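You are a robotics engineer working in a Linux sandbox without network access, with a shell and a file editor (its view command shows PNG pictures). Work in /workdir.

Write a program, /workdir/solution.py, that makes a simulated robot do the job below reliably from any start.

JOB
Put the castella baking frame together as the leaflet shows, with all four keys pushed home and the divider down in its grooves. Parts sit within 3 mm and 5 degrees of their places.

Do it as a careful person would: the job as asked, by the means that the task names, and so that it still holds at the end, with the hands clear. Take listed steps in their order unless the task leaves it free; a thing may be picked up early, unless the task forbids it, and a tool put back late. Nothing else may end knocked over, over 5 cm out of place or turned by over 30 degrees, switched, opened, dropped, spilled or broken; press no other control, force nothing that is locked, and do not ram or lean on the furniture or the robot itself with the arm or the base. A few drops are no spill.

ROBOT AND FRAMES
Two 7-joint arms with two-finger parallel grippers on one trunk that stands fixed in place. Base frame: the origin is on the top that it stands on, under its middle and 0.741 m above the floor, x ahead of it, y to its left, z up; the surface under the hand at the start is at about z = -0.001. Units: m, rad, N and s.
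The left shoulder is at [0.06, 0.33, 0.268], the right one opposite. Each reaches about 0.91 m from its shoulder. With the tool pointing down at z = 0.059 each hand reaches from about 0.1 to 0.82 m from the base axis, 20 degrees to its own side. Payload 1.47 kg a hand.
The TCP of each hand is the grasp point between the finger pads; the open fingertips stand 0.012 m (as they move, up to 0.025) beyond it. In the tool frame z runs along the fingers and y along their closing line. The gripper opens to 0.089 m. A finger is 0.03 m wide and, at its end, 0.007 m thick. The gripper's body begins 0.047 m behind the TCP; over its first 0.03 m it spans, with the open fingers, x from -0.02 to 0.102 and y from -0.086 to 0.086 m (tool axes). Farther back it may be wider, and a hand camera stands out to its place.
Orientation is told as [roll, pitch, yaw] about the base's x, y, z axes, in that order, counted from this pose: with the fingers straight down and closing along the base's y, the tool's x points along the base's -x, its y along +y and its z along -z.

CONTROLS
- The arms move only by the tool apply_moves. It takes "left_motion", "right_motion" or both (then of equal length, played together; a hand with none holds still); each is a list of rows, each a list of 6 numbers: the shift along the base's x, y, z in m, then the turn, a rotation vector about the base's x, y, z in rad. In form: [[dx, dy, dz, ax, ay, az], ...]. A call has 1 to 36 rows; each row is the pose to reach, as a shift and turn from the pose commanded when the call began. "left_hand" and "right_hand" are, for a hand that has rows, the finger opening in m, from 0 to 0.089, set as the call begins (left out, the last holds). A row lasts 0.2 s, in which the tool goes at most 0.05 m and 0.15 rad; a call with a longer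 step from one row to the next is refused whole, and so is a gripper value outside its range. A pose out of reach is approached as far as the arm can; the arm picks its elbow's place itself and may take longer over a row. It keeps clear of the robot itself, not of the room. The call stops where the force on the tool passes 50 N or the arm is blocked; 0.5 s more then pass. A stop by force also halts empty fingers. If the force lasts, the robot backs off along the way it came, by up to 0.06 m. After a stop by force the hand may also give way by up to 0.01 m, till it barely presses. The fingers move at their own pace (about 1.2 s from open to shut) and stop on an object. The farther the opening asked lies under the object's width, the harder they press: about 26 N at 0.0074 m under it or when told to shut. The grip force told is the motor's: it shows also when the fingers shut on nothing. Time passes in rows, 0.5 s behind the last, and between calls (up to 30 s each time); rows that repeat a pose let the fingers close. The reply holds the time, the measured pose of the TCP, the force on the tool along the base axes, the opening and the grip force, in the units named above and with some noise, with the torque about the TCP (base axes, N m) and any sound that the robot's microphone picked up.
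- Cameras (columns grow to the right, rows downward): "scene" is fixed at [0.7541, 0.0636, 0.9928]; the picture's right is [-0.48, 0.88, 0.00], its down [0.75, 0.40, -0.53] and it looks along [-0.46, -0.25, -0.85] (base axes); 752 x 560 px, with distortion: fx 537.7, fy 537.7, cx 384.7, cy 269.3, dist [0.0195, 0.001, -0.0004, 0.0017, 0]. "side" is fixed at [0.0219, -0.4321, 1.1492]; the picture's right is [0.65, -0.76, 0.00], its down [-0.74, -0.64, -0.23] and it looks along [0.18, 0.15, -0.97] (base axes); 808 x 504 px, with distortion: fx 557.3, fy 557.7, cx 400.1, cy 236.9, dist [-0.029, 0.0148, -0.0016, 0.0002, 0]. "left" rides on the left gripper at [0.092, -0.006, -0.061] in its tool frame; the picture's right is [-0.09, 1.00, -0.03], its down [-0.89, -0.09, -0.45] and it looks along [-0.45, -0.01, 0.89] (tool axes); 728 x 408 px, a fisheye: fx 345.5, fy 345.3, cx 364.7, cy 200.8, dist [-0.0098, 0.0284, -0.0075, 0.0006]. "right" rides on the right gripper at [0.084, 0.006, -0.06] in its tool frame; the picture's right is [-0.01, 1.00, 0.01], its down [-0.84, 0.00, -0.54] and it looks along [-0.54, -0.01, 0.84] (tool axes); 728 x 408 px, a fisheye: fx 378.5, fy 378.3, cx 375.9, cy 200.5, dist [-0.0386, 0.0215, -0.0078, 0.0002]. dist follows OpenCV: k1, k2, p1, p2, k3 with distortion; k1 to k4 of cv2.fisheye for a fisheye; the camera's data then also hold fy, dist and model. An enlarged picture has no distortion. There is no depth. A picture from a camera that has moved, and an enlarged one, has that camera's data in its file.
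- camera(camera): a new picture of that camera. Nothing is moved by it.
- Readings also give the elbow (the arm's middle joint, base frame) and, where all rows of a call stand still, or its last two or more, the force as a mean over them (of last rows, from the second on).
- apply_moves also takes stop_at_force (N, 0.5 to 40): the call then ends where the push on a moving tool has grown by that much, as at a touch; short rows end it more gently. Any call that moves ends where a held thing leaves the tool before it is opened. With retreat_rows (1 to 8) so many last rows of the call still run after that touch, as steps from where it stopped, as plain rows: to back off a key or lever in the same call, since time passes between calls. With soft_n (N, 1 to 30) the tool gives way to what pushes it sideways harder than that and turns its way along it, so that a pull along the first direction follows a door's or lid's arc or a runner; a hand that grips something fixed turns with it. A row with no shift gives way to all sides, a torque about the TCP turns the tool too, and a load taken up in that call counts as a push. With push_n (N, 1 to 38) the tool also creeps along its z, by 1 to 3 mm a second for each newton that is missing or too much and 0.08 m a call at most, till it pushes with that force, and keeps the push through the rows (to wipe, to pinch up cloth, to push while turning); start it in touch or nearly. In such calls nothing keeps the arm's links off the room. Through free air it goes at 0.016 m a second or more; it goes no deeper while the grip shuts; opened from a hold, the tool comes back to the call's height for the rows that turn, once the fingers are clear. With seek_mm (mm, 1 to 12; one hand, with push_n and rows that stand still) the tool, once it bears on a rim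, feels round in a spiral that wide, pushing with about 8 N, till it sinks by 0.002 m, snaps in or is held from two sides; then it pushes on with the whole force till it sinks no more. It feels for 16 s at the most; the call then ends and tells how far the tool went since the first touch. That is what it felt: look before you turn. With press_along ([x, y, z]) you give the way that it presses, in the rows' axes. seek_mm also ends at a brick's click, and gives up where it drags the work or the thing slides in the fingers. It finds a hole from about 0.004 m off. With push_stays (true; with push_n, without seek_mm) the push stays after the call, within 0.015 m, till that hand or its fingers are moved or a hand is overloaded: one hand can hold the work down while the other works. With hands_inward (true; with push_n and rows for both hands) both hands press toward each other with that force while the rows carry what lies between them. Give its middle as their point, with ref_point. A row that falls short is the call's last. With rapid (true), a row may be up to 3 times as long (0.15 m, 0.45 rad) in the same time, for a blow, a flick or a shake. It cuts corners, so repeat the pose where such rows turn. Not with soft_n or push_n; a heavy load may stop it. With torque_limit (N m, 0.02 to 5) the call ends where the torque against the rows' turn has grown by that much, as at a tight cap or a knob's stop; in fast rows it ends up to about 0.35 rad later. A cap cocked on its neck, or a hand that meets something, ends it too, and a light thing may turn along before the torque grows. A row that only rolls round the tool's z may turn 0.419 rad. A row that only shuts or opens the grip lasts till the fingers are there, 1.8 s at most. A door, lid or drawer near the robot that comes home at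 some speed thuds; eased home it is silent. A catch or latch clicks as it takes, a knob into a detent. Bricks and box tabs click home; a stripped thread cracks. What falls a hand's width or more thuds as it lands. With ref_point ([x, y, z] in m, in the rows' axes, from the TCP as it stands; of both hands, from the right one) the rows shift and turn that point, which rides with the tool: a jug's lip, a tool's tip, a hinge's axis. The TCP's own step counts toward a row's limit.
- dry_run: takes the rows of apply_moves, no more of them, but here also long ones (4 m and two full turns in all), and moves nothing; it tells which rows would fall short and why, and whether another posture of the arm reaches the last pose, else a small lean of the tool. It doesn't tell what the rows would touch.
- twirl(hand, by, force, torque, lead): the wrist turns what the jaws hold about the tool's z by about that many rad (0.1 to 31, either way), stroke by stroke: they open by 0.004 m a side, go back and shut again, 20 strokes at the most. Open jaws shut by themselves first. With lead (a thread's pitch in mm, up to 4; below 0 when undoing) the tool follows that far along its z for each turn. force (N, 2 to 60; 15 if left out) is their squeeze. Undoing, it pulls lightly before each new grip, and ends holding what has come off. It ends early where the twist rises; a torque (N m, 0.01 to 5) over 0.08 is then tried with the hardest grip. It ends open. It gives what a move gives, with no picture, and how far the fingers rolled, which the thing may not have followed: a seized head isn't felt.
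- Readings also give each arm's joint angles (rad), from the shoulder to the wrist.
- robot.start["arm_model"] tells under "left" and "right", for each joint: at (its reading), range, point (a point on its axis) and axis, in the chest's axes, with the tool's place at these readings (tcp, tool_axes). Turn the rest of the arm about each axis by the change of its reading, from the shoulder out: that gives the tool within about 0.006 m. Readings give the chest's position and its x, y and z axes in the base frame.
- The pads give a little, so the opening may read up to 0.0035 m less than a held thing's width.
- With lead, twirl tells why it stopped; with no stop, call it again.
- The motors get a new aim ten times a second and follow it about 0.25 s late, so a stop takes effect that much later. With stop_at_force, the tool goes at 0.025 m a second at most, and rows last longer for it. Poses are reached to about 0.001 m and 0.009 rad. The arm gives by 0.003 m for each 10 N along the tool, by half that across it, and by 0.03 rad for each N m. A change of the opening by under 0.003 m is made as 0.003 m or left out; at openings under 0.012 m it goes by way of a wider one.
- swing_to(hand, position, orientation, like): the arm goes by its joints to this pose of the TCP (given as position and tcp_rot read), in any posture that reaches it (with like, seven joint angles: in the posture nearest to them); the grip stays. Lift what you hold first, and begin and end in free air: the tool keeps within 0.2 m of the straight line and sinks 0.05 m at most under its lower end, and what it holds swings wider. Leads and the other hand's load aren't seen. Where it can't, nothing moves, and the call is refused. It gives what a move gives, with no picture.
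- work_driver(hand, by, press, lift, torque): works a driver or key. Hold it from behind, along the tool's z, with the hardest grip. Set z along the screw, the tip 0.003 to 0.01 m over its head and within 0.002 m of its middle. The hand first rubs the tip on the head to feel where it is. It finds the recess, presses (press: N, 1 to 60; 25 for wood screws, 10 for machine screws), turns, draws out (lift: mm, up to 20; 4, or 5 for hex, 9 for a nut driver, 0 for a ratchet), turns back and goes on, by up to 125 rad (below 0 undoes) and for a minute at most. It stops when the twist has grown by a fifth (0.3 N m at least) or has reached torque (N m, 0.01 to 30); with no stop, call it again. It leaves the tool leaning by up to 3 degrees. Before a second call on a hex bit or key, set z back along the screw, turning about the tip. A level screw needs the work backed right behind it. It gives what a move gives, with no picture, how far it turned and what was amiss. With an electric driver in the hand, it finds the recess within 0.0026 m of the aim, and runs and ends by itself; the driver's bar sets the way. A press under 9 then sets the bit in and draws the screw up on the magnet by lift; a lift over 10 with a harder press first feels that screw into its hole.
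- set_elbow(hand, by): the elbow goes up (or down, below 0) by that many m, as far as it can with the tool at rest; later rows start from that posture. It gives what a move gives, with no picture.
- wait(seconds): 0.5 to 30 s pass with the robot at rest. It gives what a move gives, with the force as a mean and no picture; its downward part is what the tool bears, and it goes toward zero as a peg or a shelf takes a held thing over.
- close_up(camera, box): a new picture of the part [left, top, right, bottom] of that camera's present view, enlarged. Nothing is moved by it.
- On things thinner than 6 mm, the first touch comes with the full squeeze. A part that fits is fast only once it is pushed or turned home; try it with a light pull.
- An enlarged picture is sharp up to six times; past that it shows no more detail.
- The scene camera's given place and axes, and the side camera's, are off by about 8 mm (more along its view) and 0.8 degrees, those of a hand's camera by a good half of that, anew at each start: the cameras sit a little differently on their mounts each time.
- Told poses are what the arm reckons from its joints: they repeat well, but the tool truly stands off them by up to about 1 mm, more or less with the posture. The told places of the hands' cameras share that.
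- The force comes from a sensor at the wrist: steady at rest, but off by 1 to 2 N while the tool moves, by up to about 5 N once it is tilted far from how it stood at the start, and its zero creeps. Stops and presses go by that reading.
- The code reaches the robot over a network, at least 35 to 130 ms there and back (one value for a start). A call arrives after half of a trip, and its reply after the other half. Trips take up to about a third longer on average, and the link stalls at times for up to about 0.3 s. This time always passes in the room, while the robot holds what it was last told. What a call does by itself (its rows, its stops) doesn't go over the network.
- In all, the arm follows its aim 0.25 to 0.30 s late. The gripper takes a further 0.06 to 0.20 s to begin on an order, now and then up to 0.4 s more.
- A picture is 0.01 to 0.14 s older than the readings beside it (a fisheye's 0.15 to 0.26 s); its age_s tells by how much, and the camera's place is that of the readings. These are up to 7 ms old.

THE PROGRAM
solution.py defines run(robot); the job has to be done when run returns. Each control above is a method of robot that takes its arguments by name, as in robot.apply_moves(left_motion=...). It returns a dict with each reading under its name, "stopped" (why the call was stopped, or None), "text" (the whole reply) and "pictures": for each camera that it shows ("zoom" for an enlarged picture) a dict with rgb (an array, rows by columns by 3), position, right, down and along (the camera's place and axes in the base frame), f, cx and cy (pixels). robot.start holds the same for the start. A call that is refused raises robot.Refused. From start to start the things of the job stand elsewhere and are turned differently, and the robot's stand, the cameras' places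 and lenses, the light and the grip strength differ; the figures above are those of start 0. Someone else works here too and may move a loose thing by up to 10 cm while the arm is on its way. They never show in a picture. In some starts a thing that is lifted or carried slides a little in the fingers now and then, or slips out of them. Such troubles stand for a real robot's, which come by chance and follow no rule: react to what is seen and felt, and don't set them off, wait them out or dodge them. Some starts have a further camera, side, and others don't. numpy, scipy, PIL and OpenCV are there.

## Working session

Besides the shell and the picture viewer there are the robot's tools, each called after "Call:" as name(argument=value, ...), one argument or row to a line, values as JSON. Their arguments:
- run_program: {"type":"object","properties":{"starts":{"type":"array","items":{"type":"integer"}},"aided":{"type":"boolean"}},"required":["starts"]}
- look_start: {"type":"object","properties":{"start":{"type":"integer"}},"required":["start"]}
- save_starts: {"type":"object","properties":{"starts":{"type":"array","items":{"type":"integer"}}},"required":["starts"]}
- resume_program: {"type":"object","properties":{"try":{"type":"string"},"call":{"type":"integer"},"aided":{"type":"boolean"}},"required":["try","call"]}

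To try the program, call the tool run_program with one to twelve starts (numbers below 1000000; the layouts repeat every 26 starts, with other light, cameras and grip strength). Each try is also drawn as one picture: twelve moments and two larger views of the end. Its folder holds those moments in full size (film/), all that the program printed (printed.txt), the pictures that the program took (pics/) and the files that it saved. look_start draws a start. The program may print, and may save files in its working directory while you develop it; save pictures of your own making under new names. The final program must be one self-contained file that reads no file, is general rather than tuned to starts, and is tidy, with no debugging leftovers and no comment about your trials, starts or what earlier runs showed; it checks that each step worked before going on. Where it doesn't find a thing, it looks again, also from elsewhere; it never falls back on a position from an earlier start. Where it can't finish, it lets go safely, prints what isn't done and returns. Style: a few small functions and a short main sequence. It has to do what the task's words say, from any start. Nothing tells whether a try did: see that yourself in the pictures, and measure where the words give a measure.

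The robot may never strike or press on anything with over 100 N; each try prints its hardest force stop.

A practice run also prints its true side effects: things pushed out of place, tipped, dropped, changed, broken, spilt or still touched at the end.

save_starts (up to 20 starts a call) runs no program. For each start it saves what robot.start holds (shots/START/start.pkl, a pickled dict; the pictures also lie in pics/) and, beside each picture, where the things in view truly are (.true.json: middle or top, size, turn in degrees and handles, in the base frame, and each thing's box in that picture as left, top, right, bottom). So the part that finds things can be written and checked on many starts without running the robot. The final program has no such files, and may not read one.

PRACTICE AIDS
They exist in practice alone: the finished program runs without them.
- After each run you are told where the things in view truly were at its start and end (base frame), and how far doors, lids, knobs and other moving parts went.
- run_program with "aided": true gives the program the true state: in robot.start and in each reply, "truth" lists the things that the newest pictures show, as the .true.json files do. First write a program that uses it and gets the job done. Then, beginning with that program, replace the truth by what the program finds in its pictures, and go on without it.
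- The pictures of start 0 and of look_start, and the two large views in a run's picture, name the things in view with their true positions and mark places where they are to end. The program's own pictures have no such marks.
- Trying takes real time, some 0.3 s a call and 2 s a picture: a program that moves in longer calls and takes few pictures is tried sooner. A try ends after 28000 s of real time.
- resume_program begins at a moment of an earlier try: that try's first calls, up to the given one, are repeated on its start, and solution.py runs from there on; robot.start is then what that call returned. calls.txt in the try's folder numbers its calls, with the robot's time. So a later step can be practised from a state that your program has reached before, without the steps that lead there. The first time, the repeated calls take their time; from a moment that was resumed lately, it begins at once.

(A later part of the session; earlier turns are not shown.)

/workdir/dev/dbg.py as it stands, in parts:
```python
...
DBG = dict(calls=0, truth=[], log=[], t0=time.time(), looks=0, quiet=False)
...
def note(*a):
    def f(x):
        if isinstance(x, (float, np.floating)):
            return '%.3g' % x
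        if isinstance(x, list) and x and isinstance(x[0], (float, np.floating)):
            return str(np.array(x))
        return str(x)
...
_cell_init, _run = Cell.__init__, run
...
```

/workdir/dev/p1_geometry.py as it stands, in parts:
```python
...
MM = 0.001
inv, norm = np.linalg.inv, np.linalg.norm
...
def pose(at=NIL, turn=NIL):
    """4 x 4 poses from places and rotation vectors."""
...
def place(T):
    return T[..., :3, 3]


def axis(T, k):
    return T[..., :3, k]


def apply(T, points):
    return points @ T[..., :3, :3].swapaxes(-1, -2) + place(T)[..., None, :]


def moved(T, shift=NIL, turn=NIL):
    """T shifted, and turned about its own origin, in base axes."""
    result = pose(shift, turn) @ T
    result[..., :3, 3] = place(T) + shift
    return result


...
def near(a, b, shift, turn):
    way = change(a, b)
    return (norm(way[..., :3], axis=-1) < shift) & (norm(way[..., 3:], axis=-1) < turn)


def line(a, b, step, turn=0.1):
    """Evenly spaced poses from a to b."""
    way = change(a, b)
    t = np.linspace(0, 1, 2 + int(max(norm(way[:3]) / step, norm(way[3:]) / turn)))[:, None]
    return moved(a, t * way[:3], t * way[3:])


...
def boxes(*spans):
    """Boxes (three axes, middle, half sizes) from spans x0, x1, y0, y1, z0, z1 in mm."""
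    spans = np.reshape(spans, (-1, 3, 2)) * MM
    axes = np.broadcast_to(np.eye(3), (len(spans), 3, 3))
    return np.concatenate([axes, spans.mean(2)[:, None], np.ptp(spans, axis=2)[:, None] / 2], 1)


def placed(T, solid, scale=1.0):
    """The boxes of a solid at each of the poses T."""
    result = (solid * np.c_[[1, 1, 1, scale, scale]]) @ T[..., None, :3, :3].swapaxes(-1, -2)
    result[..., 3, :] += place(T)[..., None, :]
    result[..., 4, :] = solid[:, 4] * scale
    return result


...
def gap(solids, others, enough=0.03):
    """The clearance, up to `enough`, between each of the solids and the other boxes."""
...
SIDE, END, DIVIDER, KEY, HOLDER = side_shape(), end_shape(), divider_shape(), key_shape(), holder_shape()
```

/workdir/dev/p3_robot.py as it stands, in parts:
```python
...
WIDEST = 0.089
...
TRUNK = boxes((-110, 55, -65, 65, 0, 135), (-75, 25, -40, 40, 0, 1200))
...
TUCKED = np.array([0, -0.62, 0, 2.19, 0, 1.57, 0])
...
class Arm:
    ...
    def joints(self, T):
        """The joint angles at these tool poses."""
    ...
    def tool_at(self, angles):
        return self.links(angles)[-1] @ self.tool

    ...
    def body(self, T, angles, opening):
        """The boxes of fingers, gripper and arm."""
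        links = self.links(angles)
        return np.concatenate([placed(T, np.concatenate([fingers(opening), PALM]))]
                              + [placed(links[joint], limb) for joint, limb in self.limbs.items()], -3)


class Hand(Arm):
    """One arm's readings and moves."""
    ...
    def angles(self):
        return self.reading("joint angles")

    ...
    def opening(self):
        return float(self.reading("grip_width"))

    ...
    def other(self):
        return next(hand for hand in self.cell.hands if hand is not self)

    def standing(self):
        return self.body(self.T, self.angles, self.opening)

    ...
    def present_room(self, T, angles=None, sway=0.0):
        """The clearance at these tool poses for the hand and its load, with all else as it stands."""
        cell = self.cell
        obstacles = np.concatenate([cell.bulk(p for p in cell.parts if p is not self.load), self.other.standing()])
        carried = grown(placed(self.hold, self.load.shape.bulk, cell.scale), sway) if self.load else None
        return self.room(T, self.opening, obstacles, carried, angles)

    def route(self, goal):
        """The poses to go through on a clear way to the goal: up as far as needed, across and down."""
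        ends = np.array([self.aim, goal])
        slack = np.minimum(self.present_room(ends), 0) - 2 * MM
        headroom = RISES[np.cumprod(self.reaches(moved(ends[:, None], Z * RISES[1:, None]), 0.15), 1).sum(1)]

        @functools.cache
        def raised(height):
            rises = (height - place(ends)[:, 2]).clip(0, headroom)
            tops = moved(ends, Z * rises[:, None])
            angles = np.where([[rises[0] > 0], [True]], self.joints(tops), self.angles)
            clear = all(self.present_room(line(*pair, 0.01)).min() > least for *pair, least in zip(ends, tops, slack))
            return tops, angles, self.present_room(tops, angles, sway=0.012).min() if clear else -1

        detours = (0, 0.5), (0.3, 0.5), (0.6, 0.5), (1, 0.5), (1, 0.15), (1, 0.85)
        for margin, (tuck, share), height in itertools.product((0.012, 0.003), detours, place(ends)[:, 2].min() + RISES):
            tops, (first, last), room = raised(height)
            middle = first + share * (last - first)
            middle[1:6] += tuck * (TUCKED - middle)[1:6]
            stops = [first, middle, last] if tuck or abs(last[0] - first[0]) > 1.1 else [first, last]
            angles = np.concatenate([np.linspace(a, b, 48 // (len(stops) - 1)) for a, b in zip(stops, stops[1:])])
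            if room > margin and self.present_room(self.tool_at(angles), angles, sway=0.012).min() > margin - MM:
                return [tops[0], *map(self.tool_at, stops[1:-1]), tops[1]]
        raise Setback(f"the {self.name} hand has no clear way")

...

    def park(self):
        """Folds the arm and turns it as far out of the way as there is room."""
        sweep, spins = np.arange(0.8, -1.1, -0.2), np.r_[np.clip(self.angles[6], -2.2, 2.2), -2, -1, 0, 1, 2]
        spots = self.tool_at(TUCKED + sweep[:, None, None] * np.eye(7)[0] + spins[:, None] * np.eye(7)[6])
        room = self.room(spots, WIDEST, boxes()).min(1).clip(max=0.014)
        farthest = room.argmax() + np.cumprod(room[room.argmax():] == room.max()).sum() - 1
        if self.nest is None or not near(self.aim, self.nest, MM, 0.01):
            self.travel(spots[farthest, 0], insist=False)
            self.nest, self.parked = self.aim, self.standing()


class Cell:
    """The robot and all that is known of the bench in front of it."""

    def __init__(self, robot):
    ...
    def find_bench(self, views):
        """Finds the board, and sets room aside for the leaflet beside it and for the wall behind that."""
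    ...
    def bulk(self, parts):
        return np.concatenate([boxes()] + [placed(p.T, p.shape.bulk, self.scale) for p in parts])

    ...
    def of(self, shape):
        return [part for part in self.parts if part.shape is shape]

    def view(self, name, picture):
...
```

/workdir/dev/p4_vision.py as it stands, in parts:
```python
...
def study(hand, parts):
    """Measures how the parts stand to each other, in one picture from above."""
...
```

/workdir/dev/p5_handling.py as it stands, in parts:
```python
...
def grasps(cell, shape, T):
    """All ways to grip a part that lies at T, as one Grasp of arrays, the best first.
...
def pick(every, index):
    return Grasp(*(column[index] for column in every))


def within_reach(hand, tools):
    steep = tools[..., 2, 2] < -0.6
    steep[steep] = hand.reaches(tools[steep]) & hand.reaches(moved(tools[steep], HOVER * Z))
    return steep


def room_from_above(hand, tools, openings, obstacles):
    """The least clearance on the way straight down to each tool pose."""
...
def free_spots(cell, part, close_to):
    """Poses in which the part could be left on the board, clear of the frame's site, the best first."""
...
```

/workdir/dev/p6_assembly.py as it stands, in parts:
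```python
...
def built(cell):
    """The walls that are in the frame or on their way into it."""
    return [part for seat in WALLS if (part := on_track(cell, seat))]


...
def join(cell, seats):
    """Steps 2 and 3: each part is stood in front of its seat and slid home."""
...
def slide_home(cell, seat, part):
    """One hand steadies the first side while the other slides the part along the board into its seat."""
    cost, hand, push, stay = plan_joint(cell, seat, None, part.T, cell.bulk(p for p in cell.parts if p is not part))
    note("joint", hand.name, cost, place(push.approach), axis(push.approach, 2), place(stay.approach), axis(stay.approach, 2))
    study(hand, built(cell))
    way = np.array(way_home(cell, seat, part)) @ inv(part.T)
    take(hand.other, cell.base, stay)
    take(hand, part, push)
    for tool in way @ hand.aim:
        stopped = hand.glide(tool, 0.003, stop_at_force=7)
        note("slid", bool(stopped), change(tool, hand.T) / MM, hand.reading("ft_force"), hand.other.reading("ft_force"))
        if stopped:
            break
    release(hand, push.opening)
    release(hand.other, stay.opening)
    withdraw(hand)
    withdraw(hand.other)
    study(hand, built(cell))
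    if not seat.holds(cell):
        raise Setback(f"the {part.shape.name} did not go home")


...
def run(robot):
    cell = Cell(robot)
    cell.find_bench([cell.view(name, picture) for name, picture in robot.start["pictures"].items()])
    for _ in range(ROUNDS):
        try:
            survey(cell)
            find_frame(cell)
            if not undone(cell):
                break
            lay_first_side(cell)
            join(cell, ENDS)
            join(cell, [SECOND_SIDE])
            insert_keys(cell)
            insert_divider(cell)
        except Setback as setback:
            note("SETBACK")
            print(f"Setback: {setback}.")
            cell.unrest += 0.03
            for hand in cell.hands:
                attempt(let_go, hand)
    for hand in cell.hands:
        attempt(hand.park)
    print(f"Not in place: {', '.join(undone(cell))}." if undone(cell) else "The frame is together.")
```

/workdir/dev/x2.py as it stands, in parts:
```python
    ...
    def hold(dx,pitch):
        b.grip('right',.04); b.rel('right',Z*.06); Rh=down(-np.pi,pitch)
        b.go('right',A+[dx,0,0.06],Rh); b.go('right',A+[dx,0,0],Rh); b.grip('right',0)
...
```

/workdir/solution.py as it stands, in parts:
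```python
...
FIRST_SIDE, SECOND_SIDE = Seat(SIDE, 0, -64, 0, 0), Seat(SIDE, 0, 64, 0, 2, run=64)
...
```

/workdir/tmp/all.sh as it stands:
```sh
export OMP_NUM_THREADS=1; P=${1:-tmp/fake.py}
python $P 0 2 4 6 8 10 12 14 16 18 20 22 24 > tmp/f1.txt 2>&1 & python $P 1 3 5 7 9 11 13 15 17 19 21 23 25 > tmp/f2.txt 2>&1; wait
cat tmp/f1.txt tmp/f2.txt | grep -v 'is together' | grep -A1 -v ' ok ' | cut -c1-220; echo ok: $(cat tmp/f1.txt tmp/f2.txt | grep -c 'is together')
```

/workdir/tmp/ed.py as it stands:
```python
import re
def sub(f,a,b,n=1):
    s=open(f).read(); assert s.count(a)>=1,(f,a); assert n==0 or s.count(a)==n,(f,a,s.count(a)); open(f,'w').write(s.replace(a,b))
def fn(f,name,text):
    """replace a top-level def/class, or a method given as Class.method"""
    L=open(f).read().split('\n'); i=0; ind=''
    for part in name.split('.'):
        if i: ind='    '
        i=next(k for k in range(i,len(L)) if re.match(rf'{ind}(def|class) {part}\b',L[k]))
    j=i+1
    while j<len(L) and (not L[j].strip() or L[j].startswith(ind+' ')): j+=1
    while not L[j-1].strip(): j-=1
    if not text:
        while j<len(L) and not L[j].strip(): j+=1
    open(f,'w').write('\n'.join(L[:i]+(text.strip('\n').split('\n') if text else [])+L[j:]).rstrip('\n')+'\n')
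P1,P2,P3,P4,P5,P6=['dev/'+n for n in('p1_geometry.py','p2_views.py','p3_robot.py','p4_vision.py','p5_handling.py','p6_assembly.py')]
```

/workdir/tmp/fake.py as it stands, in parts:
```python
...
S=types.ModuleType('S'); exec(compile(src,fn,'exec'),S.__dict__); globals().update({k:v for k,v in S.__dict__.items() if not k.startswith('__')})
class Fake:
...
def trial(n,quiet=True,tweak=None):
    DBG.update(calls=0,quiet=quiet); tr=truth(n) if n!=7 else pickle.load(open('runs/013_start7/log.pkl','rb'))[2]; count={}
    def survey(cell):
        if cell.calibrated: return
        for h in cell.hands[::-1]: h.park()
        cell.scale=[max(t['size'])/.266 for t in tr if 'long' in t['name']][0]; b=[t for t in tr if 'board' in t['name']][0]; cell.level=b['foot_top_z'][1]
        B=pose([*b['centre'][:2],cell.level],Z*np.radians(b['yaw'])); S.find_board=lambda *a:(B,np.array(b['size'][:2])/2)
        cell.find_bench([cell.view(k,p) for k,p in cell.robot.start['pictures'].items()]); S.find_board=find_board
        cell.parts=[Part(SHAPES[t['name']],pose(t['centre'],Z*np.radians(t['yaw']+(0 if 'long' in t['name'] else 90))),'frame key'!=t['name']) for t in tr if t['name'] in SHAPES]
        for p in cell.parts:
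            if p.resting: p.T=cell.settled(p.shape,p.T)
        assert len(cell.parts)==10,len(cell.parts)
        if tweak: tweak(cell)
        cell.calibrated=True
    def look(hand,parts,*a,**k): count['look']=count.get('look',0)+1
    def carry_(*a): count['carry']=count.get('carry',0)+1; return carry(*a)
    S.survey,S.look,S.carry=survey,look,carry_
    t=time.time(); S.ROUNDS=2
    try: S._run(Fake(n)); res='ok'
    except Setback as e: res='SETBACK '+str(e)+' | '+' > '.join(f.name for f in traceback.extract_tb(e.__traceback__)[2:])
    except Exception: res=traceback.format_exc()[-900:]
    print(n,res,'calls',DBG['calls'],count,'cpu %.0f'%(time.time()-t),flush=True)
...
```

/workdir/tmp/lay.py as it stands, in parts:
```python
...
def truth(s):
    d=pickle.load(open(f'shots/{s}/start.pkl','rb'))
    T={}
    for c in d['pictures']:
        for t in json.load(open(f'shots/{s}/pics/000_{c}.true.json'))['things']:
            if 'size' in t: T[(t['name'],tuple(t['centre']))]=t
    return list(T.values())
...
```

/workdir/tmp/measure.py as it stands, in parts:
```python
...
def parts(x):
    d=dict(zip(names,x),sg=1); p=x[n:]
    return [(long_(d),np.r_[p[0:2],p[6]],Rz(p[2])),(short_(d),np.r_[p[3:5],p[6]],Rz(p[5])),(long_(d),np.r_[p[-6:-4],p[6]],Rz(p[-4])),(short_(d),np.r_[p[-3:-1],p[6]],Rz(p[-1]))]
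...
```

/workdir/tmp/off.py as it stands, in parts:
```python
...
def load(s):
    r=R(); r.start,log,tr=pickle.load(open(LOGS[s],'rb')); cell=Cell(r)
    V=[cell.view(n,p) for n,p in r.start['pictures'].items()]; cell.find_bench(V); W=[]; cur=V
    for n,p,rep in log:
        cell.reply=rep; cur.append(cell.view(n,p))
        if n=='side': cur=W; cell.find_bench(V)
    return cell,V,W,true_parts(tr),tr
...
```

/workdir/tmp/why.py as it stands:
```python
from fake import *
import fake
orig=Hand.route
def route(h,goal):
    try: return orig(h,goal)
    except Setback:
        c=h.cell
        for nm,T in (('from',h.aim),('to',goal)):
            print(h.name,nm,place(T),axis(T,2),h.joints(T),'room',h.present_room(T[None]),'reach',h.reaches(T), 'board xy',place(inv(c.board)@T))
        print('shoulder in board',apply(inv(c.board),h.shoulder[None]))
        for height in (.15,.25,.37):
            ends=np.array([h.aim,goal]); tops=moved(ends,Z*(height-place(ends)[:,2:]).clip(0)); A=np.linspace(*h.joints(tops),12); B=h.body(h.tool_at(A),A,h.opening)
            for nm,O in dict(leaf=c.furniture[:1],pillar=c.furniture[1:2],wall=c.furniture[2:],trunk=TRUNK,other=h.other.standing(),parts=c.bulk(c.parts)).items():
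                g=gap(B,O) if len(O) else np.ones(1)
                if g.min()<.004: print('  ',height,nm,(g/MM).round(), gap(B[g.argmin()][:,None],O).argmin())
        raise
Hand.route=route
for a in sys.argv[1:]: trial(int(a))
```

```bash
cd /workdir && python - <<'EOF'
import sys; sys.path[:0]=['tmp']
from ed import *
sub('tmp/fake.py',"def look(hand,parts,*a,**k): count['look']=count.get('look',0)+1","""def look(hand,parts,watched=None):
        count[watched]=count.get(watched,0)+1
        if watched is not None and not hand.load: parts[-1].T=moved(parts[-1].T,.003*Z)""")
sub('tmp/fake.py',"    try: S._run(Fake(n)); res='ok'","""    import io,contextlib; out=io.StringIO() if quiet else sys.stdout
    try:
        with contextlib.redirect_stdout(out): S._run(Fake(n))
        res=out.getvalue() if quiet else ''; res='ok' if res=='The frame is together.\\n' else ('RECOVERED ' if 'together' in res else '')+' | '.join(dict.fromkeys(res.splitlines()[:-1]))""")
open('tmp/all.sh','w').write('''export OMP_NUM_THREADS=1; P=${1:-tmp/fake.py}
python $P 0 2 4 6 8 10 12 14 16 18 20 22 24 > tmp/f1.txt 2>&1 & python $P 1 3 5 7 9 11 13 15 17 19 21 23 25 > tmp/f2.txt 2>&1; wait
cat tmp/f1.txt tmp/f2.txt | awk '!/ ok / || /False/' | cut -c1-260; echo ok: $(cat tmp/f1.txt tmp/f2.txt | grep -c ' ok ')
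''')
sub(P6,'note("SETBACK")','note("SETBACK", *(f.name for f in traceback.extract_tb(setback.__traceback__)[1:]))')
open('tmp/why.py','w').write('''from fake import *
orig=Hand.travel
def travel(h,goal,insist=True):
    try: return orig(h,goal,insist)
    except Setback as e:
        c=h.cell; print(e,*[f.name for f in traceback.extract_stack()[3:]])
        for nm,T in (('from',h.aim),('to',goal)):
            print(h.name,nm,place(T),axis(T,2),h.joints(T),'room',h.present_room(T[None])/MM,'board',place(inv(c.board)@T))
        print('other',place(h.other.T),axis(h.other.T,2),'angles',h.angles)
        for height in (.12,.2,.37):
            ends=np.array([h.aim,goal]); tops=moved(ends,Z*(height-place(ends)[:,2:]).clip(0)); A=np.linspace(*h.joints(tops),12); B=h.body(h.tool_at(A),A,h.opening)
            if h.load: B=np.concatenate([B,placed(h.tool_at(A)@h.hold,h.load.shape.bulk,c.scale)],1)
            for nm,O in dict(leaf=c.furniture[:1],pillar=c.furniture[1:2],wall=c.furniture[2:],trunk=TRUNK,ground=c.ground,other=h.other.standing(),parts=c.bulk(p for p in c.parts if p is not h.load)).items():
                g=gap(B,O) if len(O) else np.ones(1)
                if g.min()<.004: print('  ',height,nm,(g/MM).round(), gap(B[g.argmin()][:,None],O).argmin())
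        sys.exit()
Hand.travel=travel; S.note=lambda *a:0
trial(int(sys.argv[1]),False)
''')
EOF
for s in 6 9 12 14 19 21; do echo == $s; OMP_NUM_THREADS=1 python tmp/why.py $s 2>&1 | cut -c1-170; done
```

```text
== 6
the left hand has no clear way survey park travel
left from [0.39 0.42 0.38] [-0. -0. -1.] [-0.28 -0.43 -0.    2.02  0.    1.55  2.86] room [-1.19] board [0.   0.26 0.37]
left to [0.35 0.39 0.37] [ 0.  0. -1.] [-0.2  -0.62 -0.    2.19 -0.    1.57  2.2 ] room [-3.02] board [-0.05  0.24  0.36]
other [ 0.22 -0.58  0.37] [ 0. -0. -1.] angles [-0.9  -0.49  0.45  2.02  0.21  1.58  2.65]
   0.12 leaf [10.  9.  8.  7.  5.  4.  3.  2.  2.  1. -0. -1.] 14
   0.12 pillar [-1. -1. -1. -2. -2. -2. -2. -2. -2. -3. -3. -3.] 13
   0.2 leaf [10.  9.  8.  7.  5.  4.  3.  2.  2.  1. -0. -1.] 14
   0.2 pillar [-1. -1. -1. -2. -2. -2. -2. -2. -2. -3. -3. -3.] 13
   0.37 leaf [10.  9.  8.  7.  5.  4.  3.  3.  2.  1. -0. -1.] 14
   0.37 pillar [-1. -1. -1. -2. -2. -2. -2. -2. -2. -3. -3. -3.] 13
== 9
the right hand has no clear way join slide_home take travel
right from [0.41 0.05 0.21] [ 0.21 -0.52 -0.83] [ 1.04  0.46  0.    1.5  -0.46  1.57  2.27] room [-120.54] board [ 0.1  -0.01  0.2 ]
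right to [ 0.33 -0.07  0.14] [ 0.  0. -1.] [ 0.76 -0.17 -0.    2.51  0.    0.8   2.09] room [30.] board [0.21 0.1  0.13]
other [0.5  0.04 0.07] [-0.  0. -1.] angles [ 1.04  0.46  0.    1.5  -0.46  1.57  2.27]
   0.12 other [-121. -113. -107. -100.  -86.  -66.  -45.  -24.   -4.   18.   30.   30.] 12
   0.2 other [-121. -109. -112.  -96.  -78.  -59.  -40.  -20.    1.   22.   30.   30.] 12
   0.37 other [-45. -34. -24. -15.  -7.   1.  12.  22.  30.  30.  30.  30.] 11
== 12
the left hand has no clear way join carry_ carry set_down travel
left from [ 0.77 -0.    0.07] [ 0.14 -0.5  -0.85] [ 0.33  1.18  0.    0.79  0.57  0.91 -1.26] room [-2.26] board [-0.25  0.05  0.06]
left to [ 0.54 -0.01  0.1 ] [-0.07  0.52 -0.85] [ 0.75  0.95  0.    1.01 -0.33  1.63  2.52] room [16.01] board [-0.02  0.03  0.09]
other [ 0.35 -0.39  0.37] [ 0. -0. -1.] angles [ 0.33  1.18  0.    0.79  0.57  0.91 -1.26]
   0.12 leaf [  2. -13. -26. -27.   6.  30.  30.  30.  30.  30.  30.  30.] 15
   0.12 ground [ 30.  30.   2. -29. -57. -80. -82. -72. -50. -18.  17.  30.] 15
   0.2 leaf [15.  4. -1.  6. 28. 30. 30. 30. 30. 30. 30. 30.] 15
   0.2 ground [30. 30. 30. 30. 14.  1. -1. 10. 30. 30. 30. 30.] 15
== 14
the right hand has no clear way join slide_home take travel
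right from [0.34 0.01 0.21] [ 0.49 -0.23 -0.84] [ 1.13 -0.09 -0.    2.27 -0.67  1.07  1.93] room [-21.21] board [-0.13 -0.01  0.2 ]
right to [ 0.3  -0.11  0.13] [ 0.  0. -1.] [ 0.75 -0.34 -0.    2.69  0.    0.8   0.87] room [30.] board [-0.02 -0.04  0.13]
other [0.39 0.07 0.07] [-0.  0. -1.] angles [ 1.13 -0.09 -0.    2.27 -0.67  1.07  1.93]
   0.12 other [-21. -12.  -8.  -3.   8.  19.  29.  30.  30.  30.  30.  30.] 9
   0.2 other [-21. -13. -13.  -2.  10.  22.  30.  30.  30.  30.  30.  30.] 9
   0.37 other [-4.  8. 20. 20. 29. 30. 30. 30. 30. 30. 30. 30.] 2
== 19
the left hand has no clear way join slide_home take travel
left from [0.33 0.04 0.21] [ 0.46  0.24 -0.85] [ 1.09 -0.21 -0.    2.39 -0.64  1.06  1.93] room [-25.66] board [ 0.03 -0.03  0.2 ]
left to [0.28 0.15 0.13] [ 0.  0. -1.] [ 0.69 -0.52 -0.    2.81  0.    0.85  2.05] room [30.] board [-0.08 -0.1   0.13]
other [0.45 0.04 0.07] [ 0.  0. -1.] angles [ 1.09 -0.21 -0.    2.39 -0.64  1.06  1.93]
   0.12 other [-25. -14.  -6.   2.  10.  21.  30.  30.  30.  30.  30.  30.] 9
   0.2 other [-25. -14.  -6.  -3.   8.  18.  28.  30.  30.  30.  30.  30.] 9
   0.37 other [-23. -14.  -6.   2.  10.  18.  26.  30.  30.  30.  30.  30.] 7
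== 21
the right hand has no clear way join slide_home take travel
right from [0.36 0.02 0.21] [ 0.51 -0.25 -0.82] [ 1.11 -0.   -0.    2.19 -0.71  1.07  1.84] room [-34.17] board [ 0.14 -0.04  0.2 ]
right to [ 0.31 -0.09  0.13] [ 0.  0. -1.] [ 0.76 -0.27 -0.    2.61 -0.    0.8   2.21] room [30.] board [0.21 0.06 0.13]
other [0.4  0.08 0.07] [-0. -0. -1.] angles [ 1.11 -0.   -0.    2.19 -0.71  1.07  1.84]
   0.12 other [-35. -22. -20. -12.  -2.   8.  22.  30.  30.  30.  30.  30.] 9
   0.2 other [-35. -23. -23. -12.  -1.  13.  24.  30.  30.  30.  30.  30.] 9
   0.37 other [-15.  -2.  11.  14.  25.  27.  30.  30.  30.  30.  30.  30.] 2
```

```bash
cd /workdir && python - <<'EOF'
import sys; sys.path[:0]=['tmp']
from ed import *
sub(P3,'slack = np.minimum(self.present_room(ends), 0) - 2 * MM','slack = min(self.present_room(self.aim), 0) - 2 * MM, 0')
sub(P3,'''            clear = all(self.present_room(line(*pair, 0.01)).min() > least for *pair, least in zip(ends, tops, slack))
            return tops, angles, self.present_room(tops, angles, sway=0.012).min() if clear else -1
''','''            clear = all(self.present_room(line(*pair, 0.01)).min() > least for *pair, least in zip(ends, tops, slack))
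            return tops, angles, self.present_room(tops, angles).min() if clear else -1
''')
sub(P3,'angles, sway=0.012).min() > margin - MM','angles, margin).min() > margin')
fn(P3,'Hand.park','''
    def park(self):
        """Folds the arm and turns it as far out of the way as there is room."""
        if self.nest is not None and near(self.aim, self.nest, MM, 0.01):
            return
        sweep, stretch, spin = np.meshgrid(np.arange(0.8, -1.1, -0.2), (0, 0.25, 0.5),
                                           (self.angles[6].clip(-2.2, 2.2), -2, -1, 0, 1, 2), indexing="ij")
        spots = self.tool_at(TUCKED + np.stack([sweep, stretch, 0 * spin, -stretch, 0 * spin, 0 * spin, spin], -1))
        room = self.room(spots, WIDEST, boxes()).min(2).clip(max=0.014)
        free = room.max(1) == room.max()
        farthest = free.argmax() + np.cumprod(free[free.argmax():]).sum() - 1
        self.travel(spots[farthest, room[farthest].argmax(), 0], insist=False)
        self.nest, self.parked = self.aim, self.standing()
''')
sub(P6,'''    study(hand, built(cell))
    way =''','''    study(hand.other, built(cell))
    way =''')
EOF
bash tmp/all.sh
```

```text
6 Setback: the left hand has no clear way. calls 2 {} cpu 1
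24 Setback: neither hand can take the long side to its place. calls 82 {'carry': 5, None: 14} cpu 33
ok: 24
```

```bash
cd /workdir && export OMP_NUM_THREADS=1; python tmp/why.py 6 2>&1 | cut -c1-170 | head -6; cat > /tmp/q.py <<'EOF'
import sys; sys.path[:0]=['tmp']
from fake import *
r=Fake(6); c=Cell(r); c.find_bench([c.view(k,p) for k,p in r.start['pictures'].items()]); h=c.hands[0]
print(h.angles,h.present_room(h.T,h.angles),[gap(h.standing(),c.furniture[k:k+1]) for k in range(3)], apply(inv(c.board),c.furniture[:,3]))
trial(24); c=DBG['cell']; p=[p for p in c.of(SIDE) if p is not c.base][0]
e=grasps(c,SIDE,p.T)
for h in c.hands:
    ok=within_reach(h,p.T@e.approach); print(h.name,ok.sum(), place(p.T), axis(p.T,1))
    if ok.any():
        g=pick(e,ok); print(np.c_[g.cost,place(g.approach),axis(g.approach,2),room_from_above(h,p.T@g.approach,g.opening,c.bulk(c.parts))/MM][:8])
        for goal in SECOND_SIDE.pose(c,out=1)@SIDE.alike:
            ok=within_reach(h,goal@inv(g.hold)); print(place(goal),axis(goal,1),ok.sum(),np.sort(room_from_above(h,goal@inv(g.hold[ok]),g.opening[ok],c.bulk(c.parts)))[-5:]/MM)
print(len(free_spots(c,p,goal)))
EOF
python /tmp/q.py
```

```text
the left hand has no clear way survey park travel
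left from [0.39 0.42 0.38] [-0. -0. -1.] [-0.28 -0.43 -0.    2.02  0.    1.55  2.86] room [-1.19] board [0.   0.26 0.37]
left to [0.36 0.02 0.4 ] [ 0. -0. -1.] [ 0.8  -0.12 -0.    1.69 -0.    1.57  2.2 ] room [13.07] board [-0.14 -0.12  0.39]
other [ 0.22 -0.58  0.37] [ 0. -0. -1.] angles [-0.9  -0.49  0.45  2.02  0.21  1.58  2.65]
   0.12 leaf [10.  5.  2. -0.  4.  8. 12. 15. 18. 21. 23. 25.] 14
   0.12 pillar [ -1.  -4.  -7. -11. -17. -23. -30. -29. -22. -12.  -0.  13.] 13
[-0.9  -0.49  0.45  2.02  0.21  1.58  2.65] 0.01625705137848854 [np.float64(0.01659308932721615), np.float64(0.01625705137848854), np.float64(0.03)] [[ 0.    0.27  0.11]
 [-0.25  0.48  0.75]
 [-0.05  0.56  0.75]]
24 Setback: neither hand can take the long side to its place. calls 82 {'carry': 5, None: 14} cpu 32
left 0 [ 0.82 -0.22  0.05] [-1.   -0.09  0.  ]
right 1728 [ 0.82 -0.22  0.05] [-1.   -0.09  0.  ]
[[  4.24   0.     0.01   0.03   0.    -0.31  -0.95 -22.22]
 [  4.24   0.     0.01   0.03   0.    -0.31  -0.95 -22.22]
 [  4.52   0.     0.01   0.03   0.    -0.31  -0.95 -22.22]
 [  4.55   0.     0.01   0.03   0.    -0.31  -0.95 -22.22]
 [  4.57   0.02   0.01   0.03   0.    -0.31  -0.95 -21.45]
 [  4.67  -0.02   0.01   0.03   0.    -0.31  -0.95 -21.17]
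 [  4.68   0.02   0.01   0.03   0.    -0.31  -0.95 -21.45]
 [  4.7   -0.02   0.01   0.03   0.    -0.31  -0.95 -21.17]]
[ 0.37 -0.14  0.05] [0.26 0.97 0.  ] 1716 [28.05 28.05 28.05 28.05 28.05]
[ 0.37 -0.14  0.05] [0.26 0.97 0.  ] 0 []
4146
```

```bash
cd /workdir && export OMP_NUM_THREADS=1; cat > /tmp/q.py <<'EOF'
import sys; sys.path[:0]=['tmp']
from fake import *
for s in list(range(26))+[26,27,28,53,79,1001,20020,300007]:
    T=truth(s); b=[t for t in T if 'board' in t['name']][0]; l=[t for t in T if t['name']=='leaflet']
    if l:
        B=pose([*b['centre'][:2],b['foot_top_z'][1]],Z*np.radians(b['yaw'])); print(s,(apply(inv(B),np.array([l[0]['centre']]))[0]/MM).round(),l[0]['size'],(l[0]['yaw']-b['yaw']+90)%180-90,end=' | ')
S.stop_over=lambda *a:0
trial(24); c=DBG['cell']; p=[p for p in c.of(SIDE) if p is not c.base][0]
e=grasps(c,SIDE,p.T); h=c.hands[1]
g=pick(e,within_reach(h,p.T@e.approach)); room=room_from_above(h,p.T@g.approach,g.opening,c.bulk(c.parts)); 
for k in (0,room.argmax()):
    T=p.T@g.approach[k]; B=h.body(T,h.joints(T),g.opening[k]); print(room[k],g.cost[k],place(inv(c.board)@T))
    for j in range(3): print(j,gap(B[:,None],c.furniture[j:j+1])/MM)
EOF
python /tmp/q.py
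```

```text
1 [  0. 280. 121.] [0.42, 0.193, 0.265] 0.0 | 2 [ -2. 280. 121.] [0.42, 0.193, 0.265] 0.0 | 3 [ -2. 280. 121.] [0.42, 0.193, 0.265] 0.0 | 4 [  1. 280. 121.] [0.42, 0.193, 0.265] 0.0 | 5 [-17. 284. 122.] [0.42, 0.193, 0.265] -1.0 | 6 [ -0. 281. 120.] [0.42, 0.193, 0.265] 0.0 | 7 [ 40. 284. 121.] [0.42, 0.193, 0.265] -2.0 | 8 [  2. 280. 120.] [0.42, 0.193, 0.265] 0.0 | 9 [ -4. 280. 121.] [0.42, 0.193, 0.265] 0.0 | 10 [ 15. 281. 121.] [0.42, 0.193, 0.265] 0.0 | 11 [  2. 280. 121.] [0.42, 0.193, 0.265] 0.0 | 12 [ -1. 280. 121.] [0.42, 0.193, 0.265] 0.0 | 13 [ -0. 279. 121.] [0.42, 0.193, 0.265] 0.0 | 14 [ -0. 279. 121.] [0.42, 0.193, 0.265] 0.0 | 15 [  3. 280. 121.] [0.42, 0.193, 0.265] 0.0 | 16 [-28. 281. 121.] [0.42, 0.193, 0.265] 0.0 | 17 [ -1. 279. 122.] [0.42, 0.193, 0.265] 0.0 | 18 [  2. 279. 121.] [0.42, 0.193, 0.265] 0.0 | 19 [ -2. 279. 121.] [0.42, 0.193, 0.265] 0.0 | 20 [ -2. 280. 121.] [0.42, 0.193, 0.265] 0.0 | 21 [  0. 280. 120.] [0.42, 0.193, 0.265] 0.0 | 22 [ -2. 280. 122.] [0.42, 0.193, 0.265] 0.0 | 23 [ -2. 280. 121.] [0.42, 0.193, 0.265] 0.0 | 24 [ 18. 282. 121.] [0.42, 0.193, 0.265] 0.0 | 25 [  1. 280. 122.] [0.42, 0.193, 0.265] 0.0 | 26 [ 36. 281. 122.] [0.42, 0.193, 0.265] -2.0 | 27 [  0. 280. 121.] [0.42, 0.193, 0.265] 0.0 | 28 [ -1. 279. 121.] [0.42, 0.193, 0.265] 0.0 | 53 [  0. 280. 121.] [0.42, 0.193, 0.265] 0.0 | 79 [  0. 279. 121.] [0.42, 0.193, 0.265] 0.0 | 1001 [ -0. 279. 121.] [0.42, 0.193, 0.265] 0.0 | 20020 [ 36. 281. 122.] [0.42, 0.193, 0.265] -2.0 | 300007 [ -2. 279. 121.] [0.42, 0.193, 0.265] 0.0 | 24 Setback: neither hand can take the long side to its place. calls 82 {'carry': 5, None: 14} cpu 9
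-0.02222234010696411 4.287140717744276 [-0.32  0.03  0.06]
0 [ 30.    30.    30.    30.    30.    30.    30.    30.    30.    30.    30.    30.    30.    30.   -22.22]
1 [30. 30. 30. 30. 30. 30. 30. 30. 30. 30. 30. 30. 30. 30. 30.]
2 [30. 30. 30. 30. 30. 30. 30. 30. 30. 30. 30. 30. 30. 30. 30.]
-0.004585613030940294 8.60585031416707 [-0.28 -0.06  0.07]
0 [30.   30.   30.   30.   30.   30.   30.   30.   30.   30.   30.   30.   30.   30.   -4.59]
1 [30. 30. 30. 30. 30. 30. 30. 30. 30. 30. 30. 30. 30. 30. 30.]
2 [30. 30. 30. 30. 30. 30. 30. 30. 30. 30. 30. 30. 30. 30. 30.]
```

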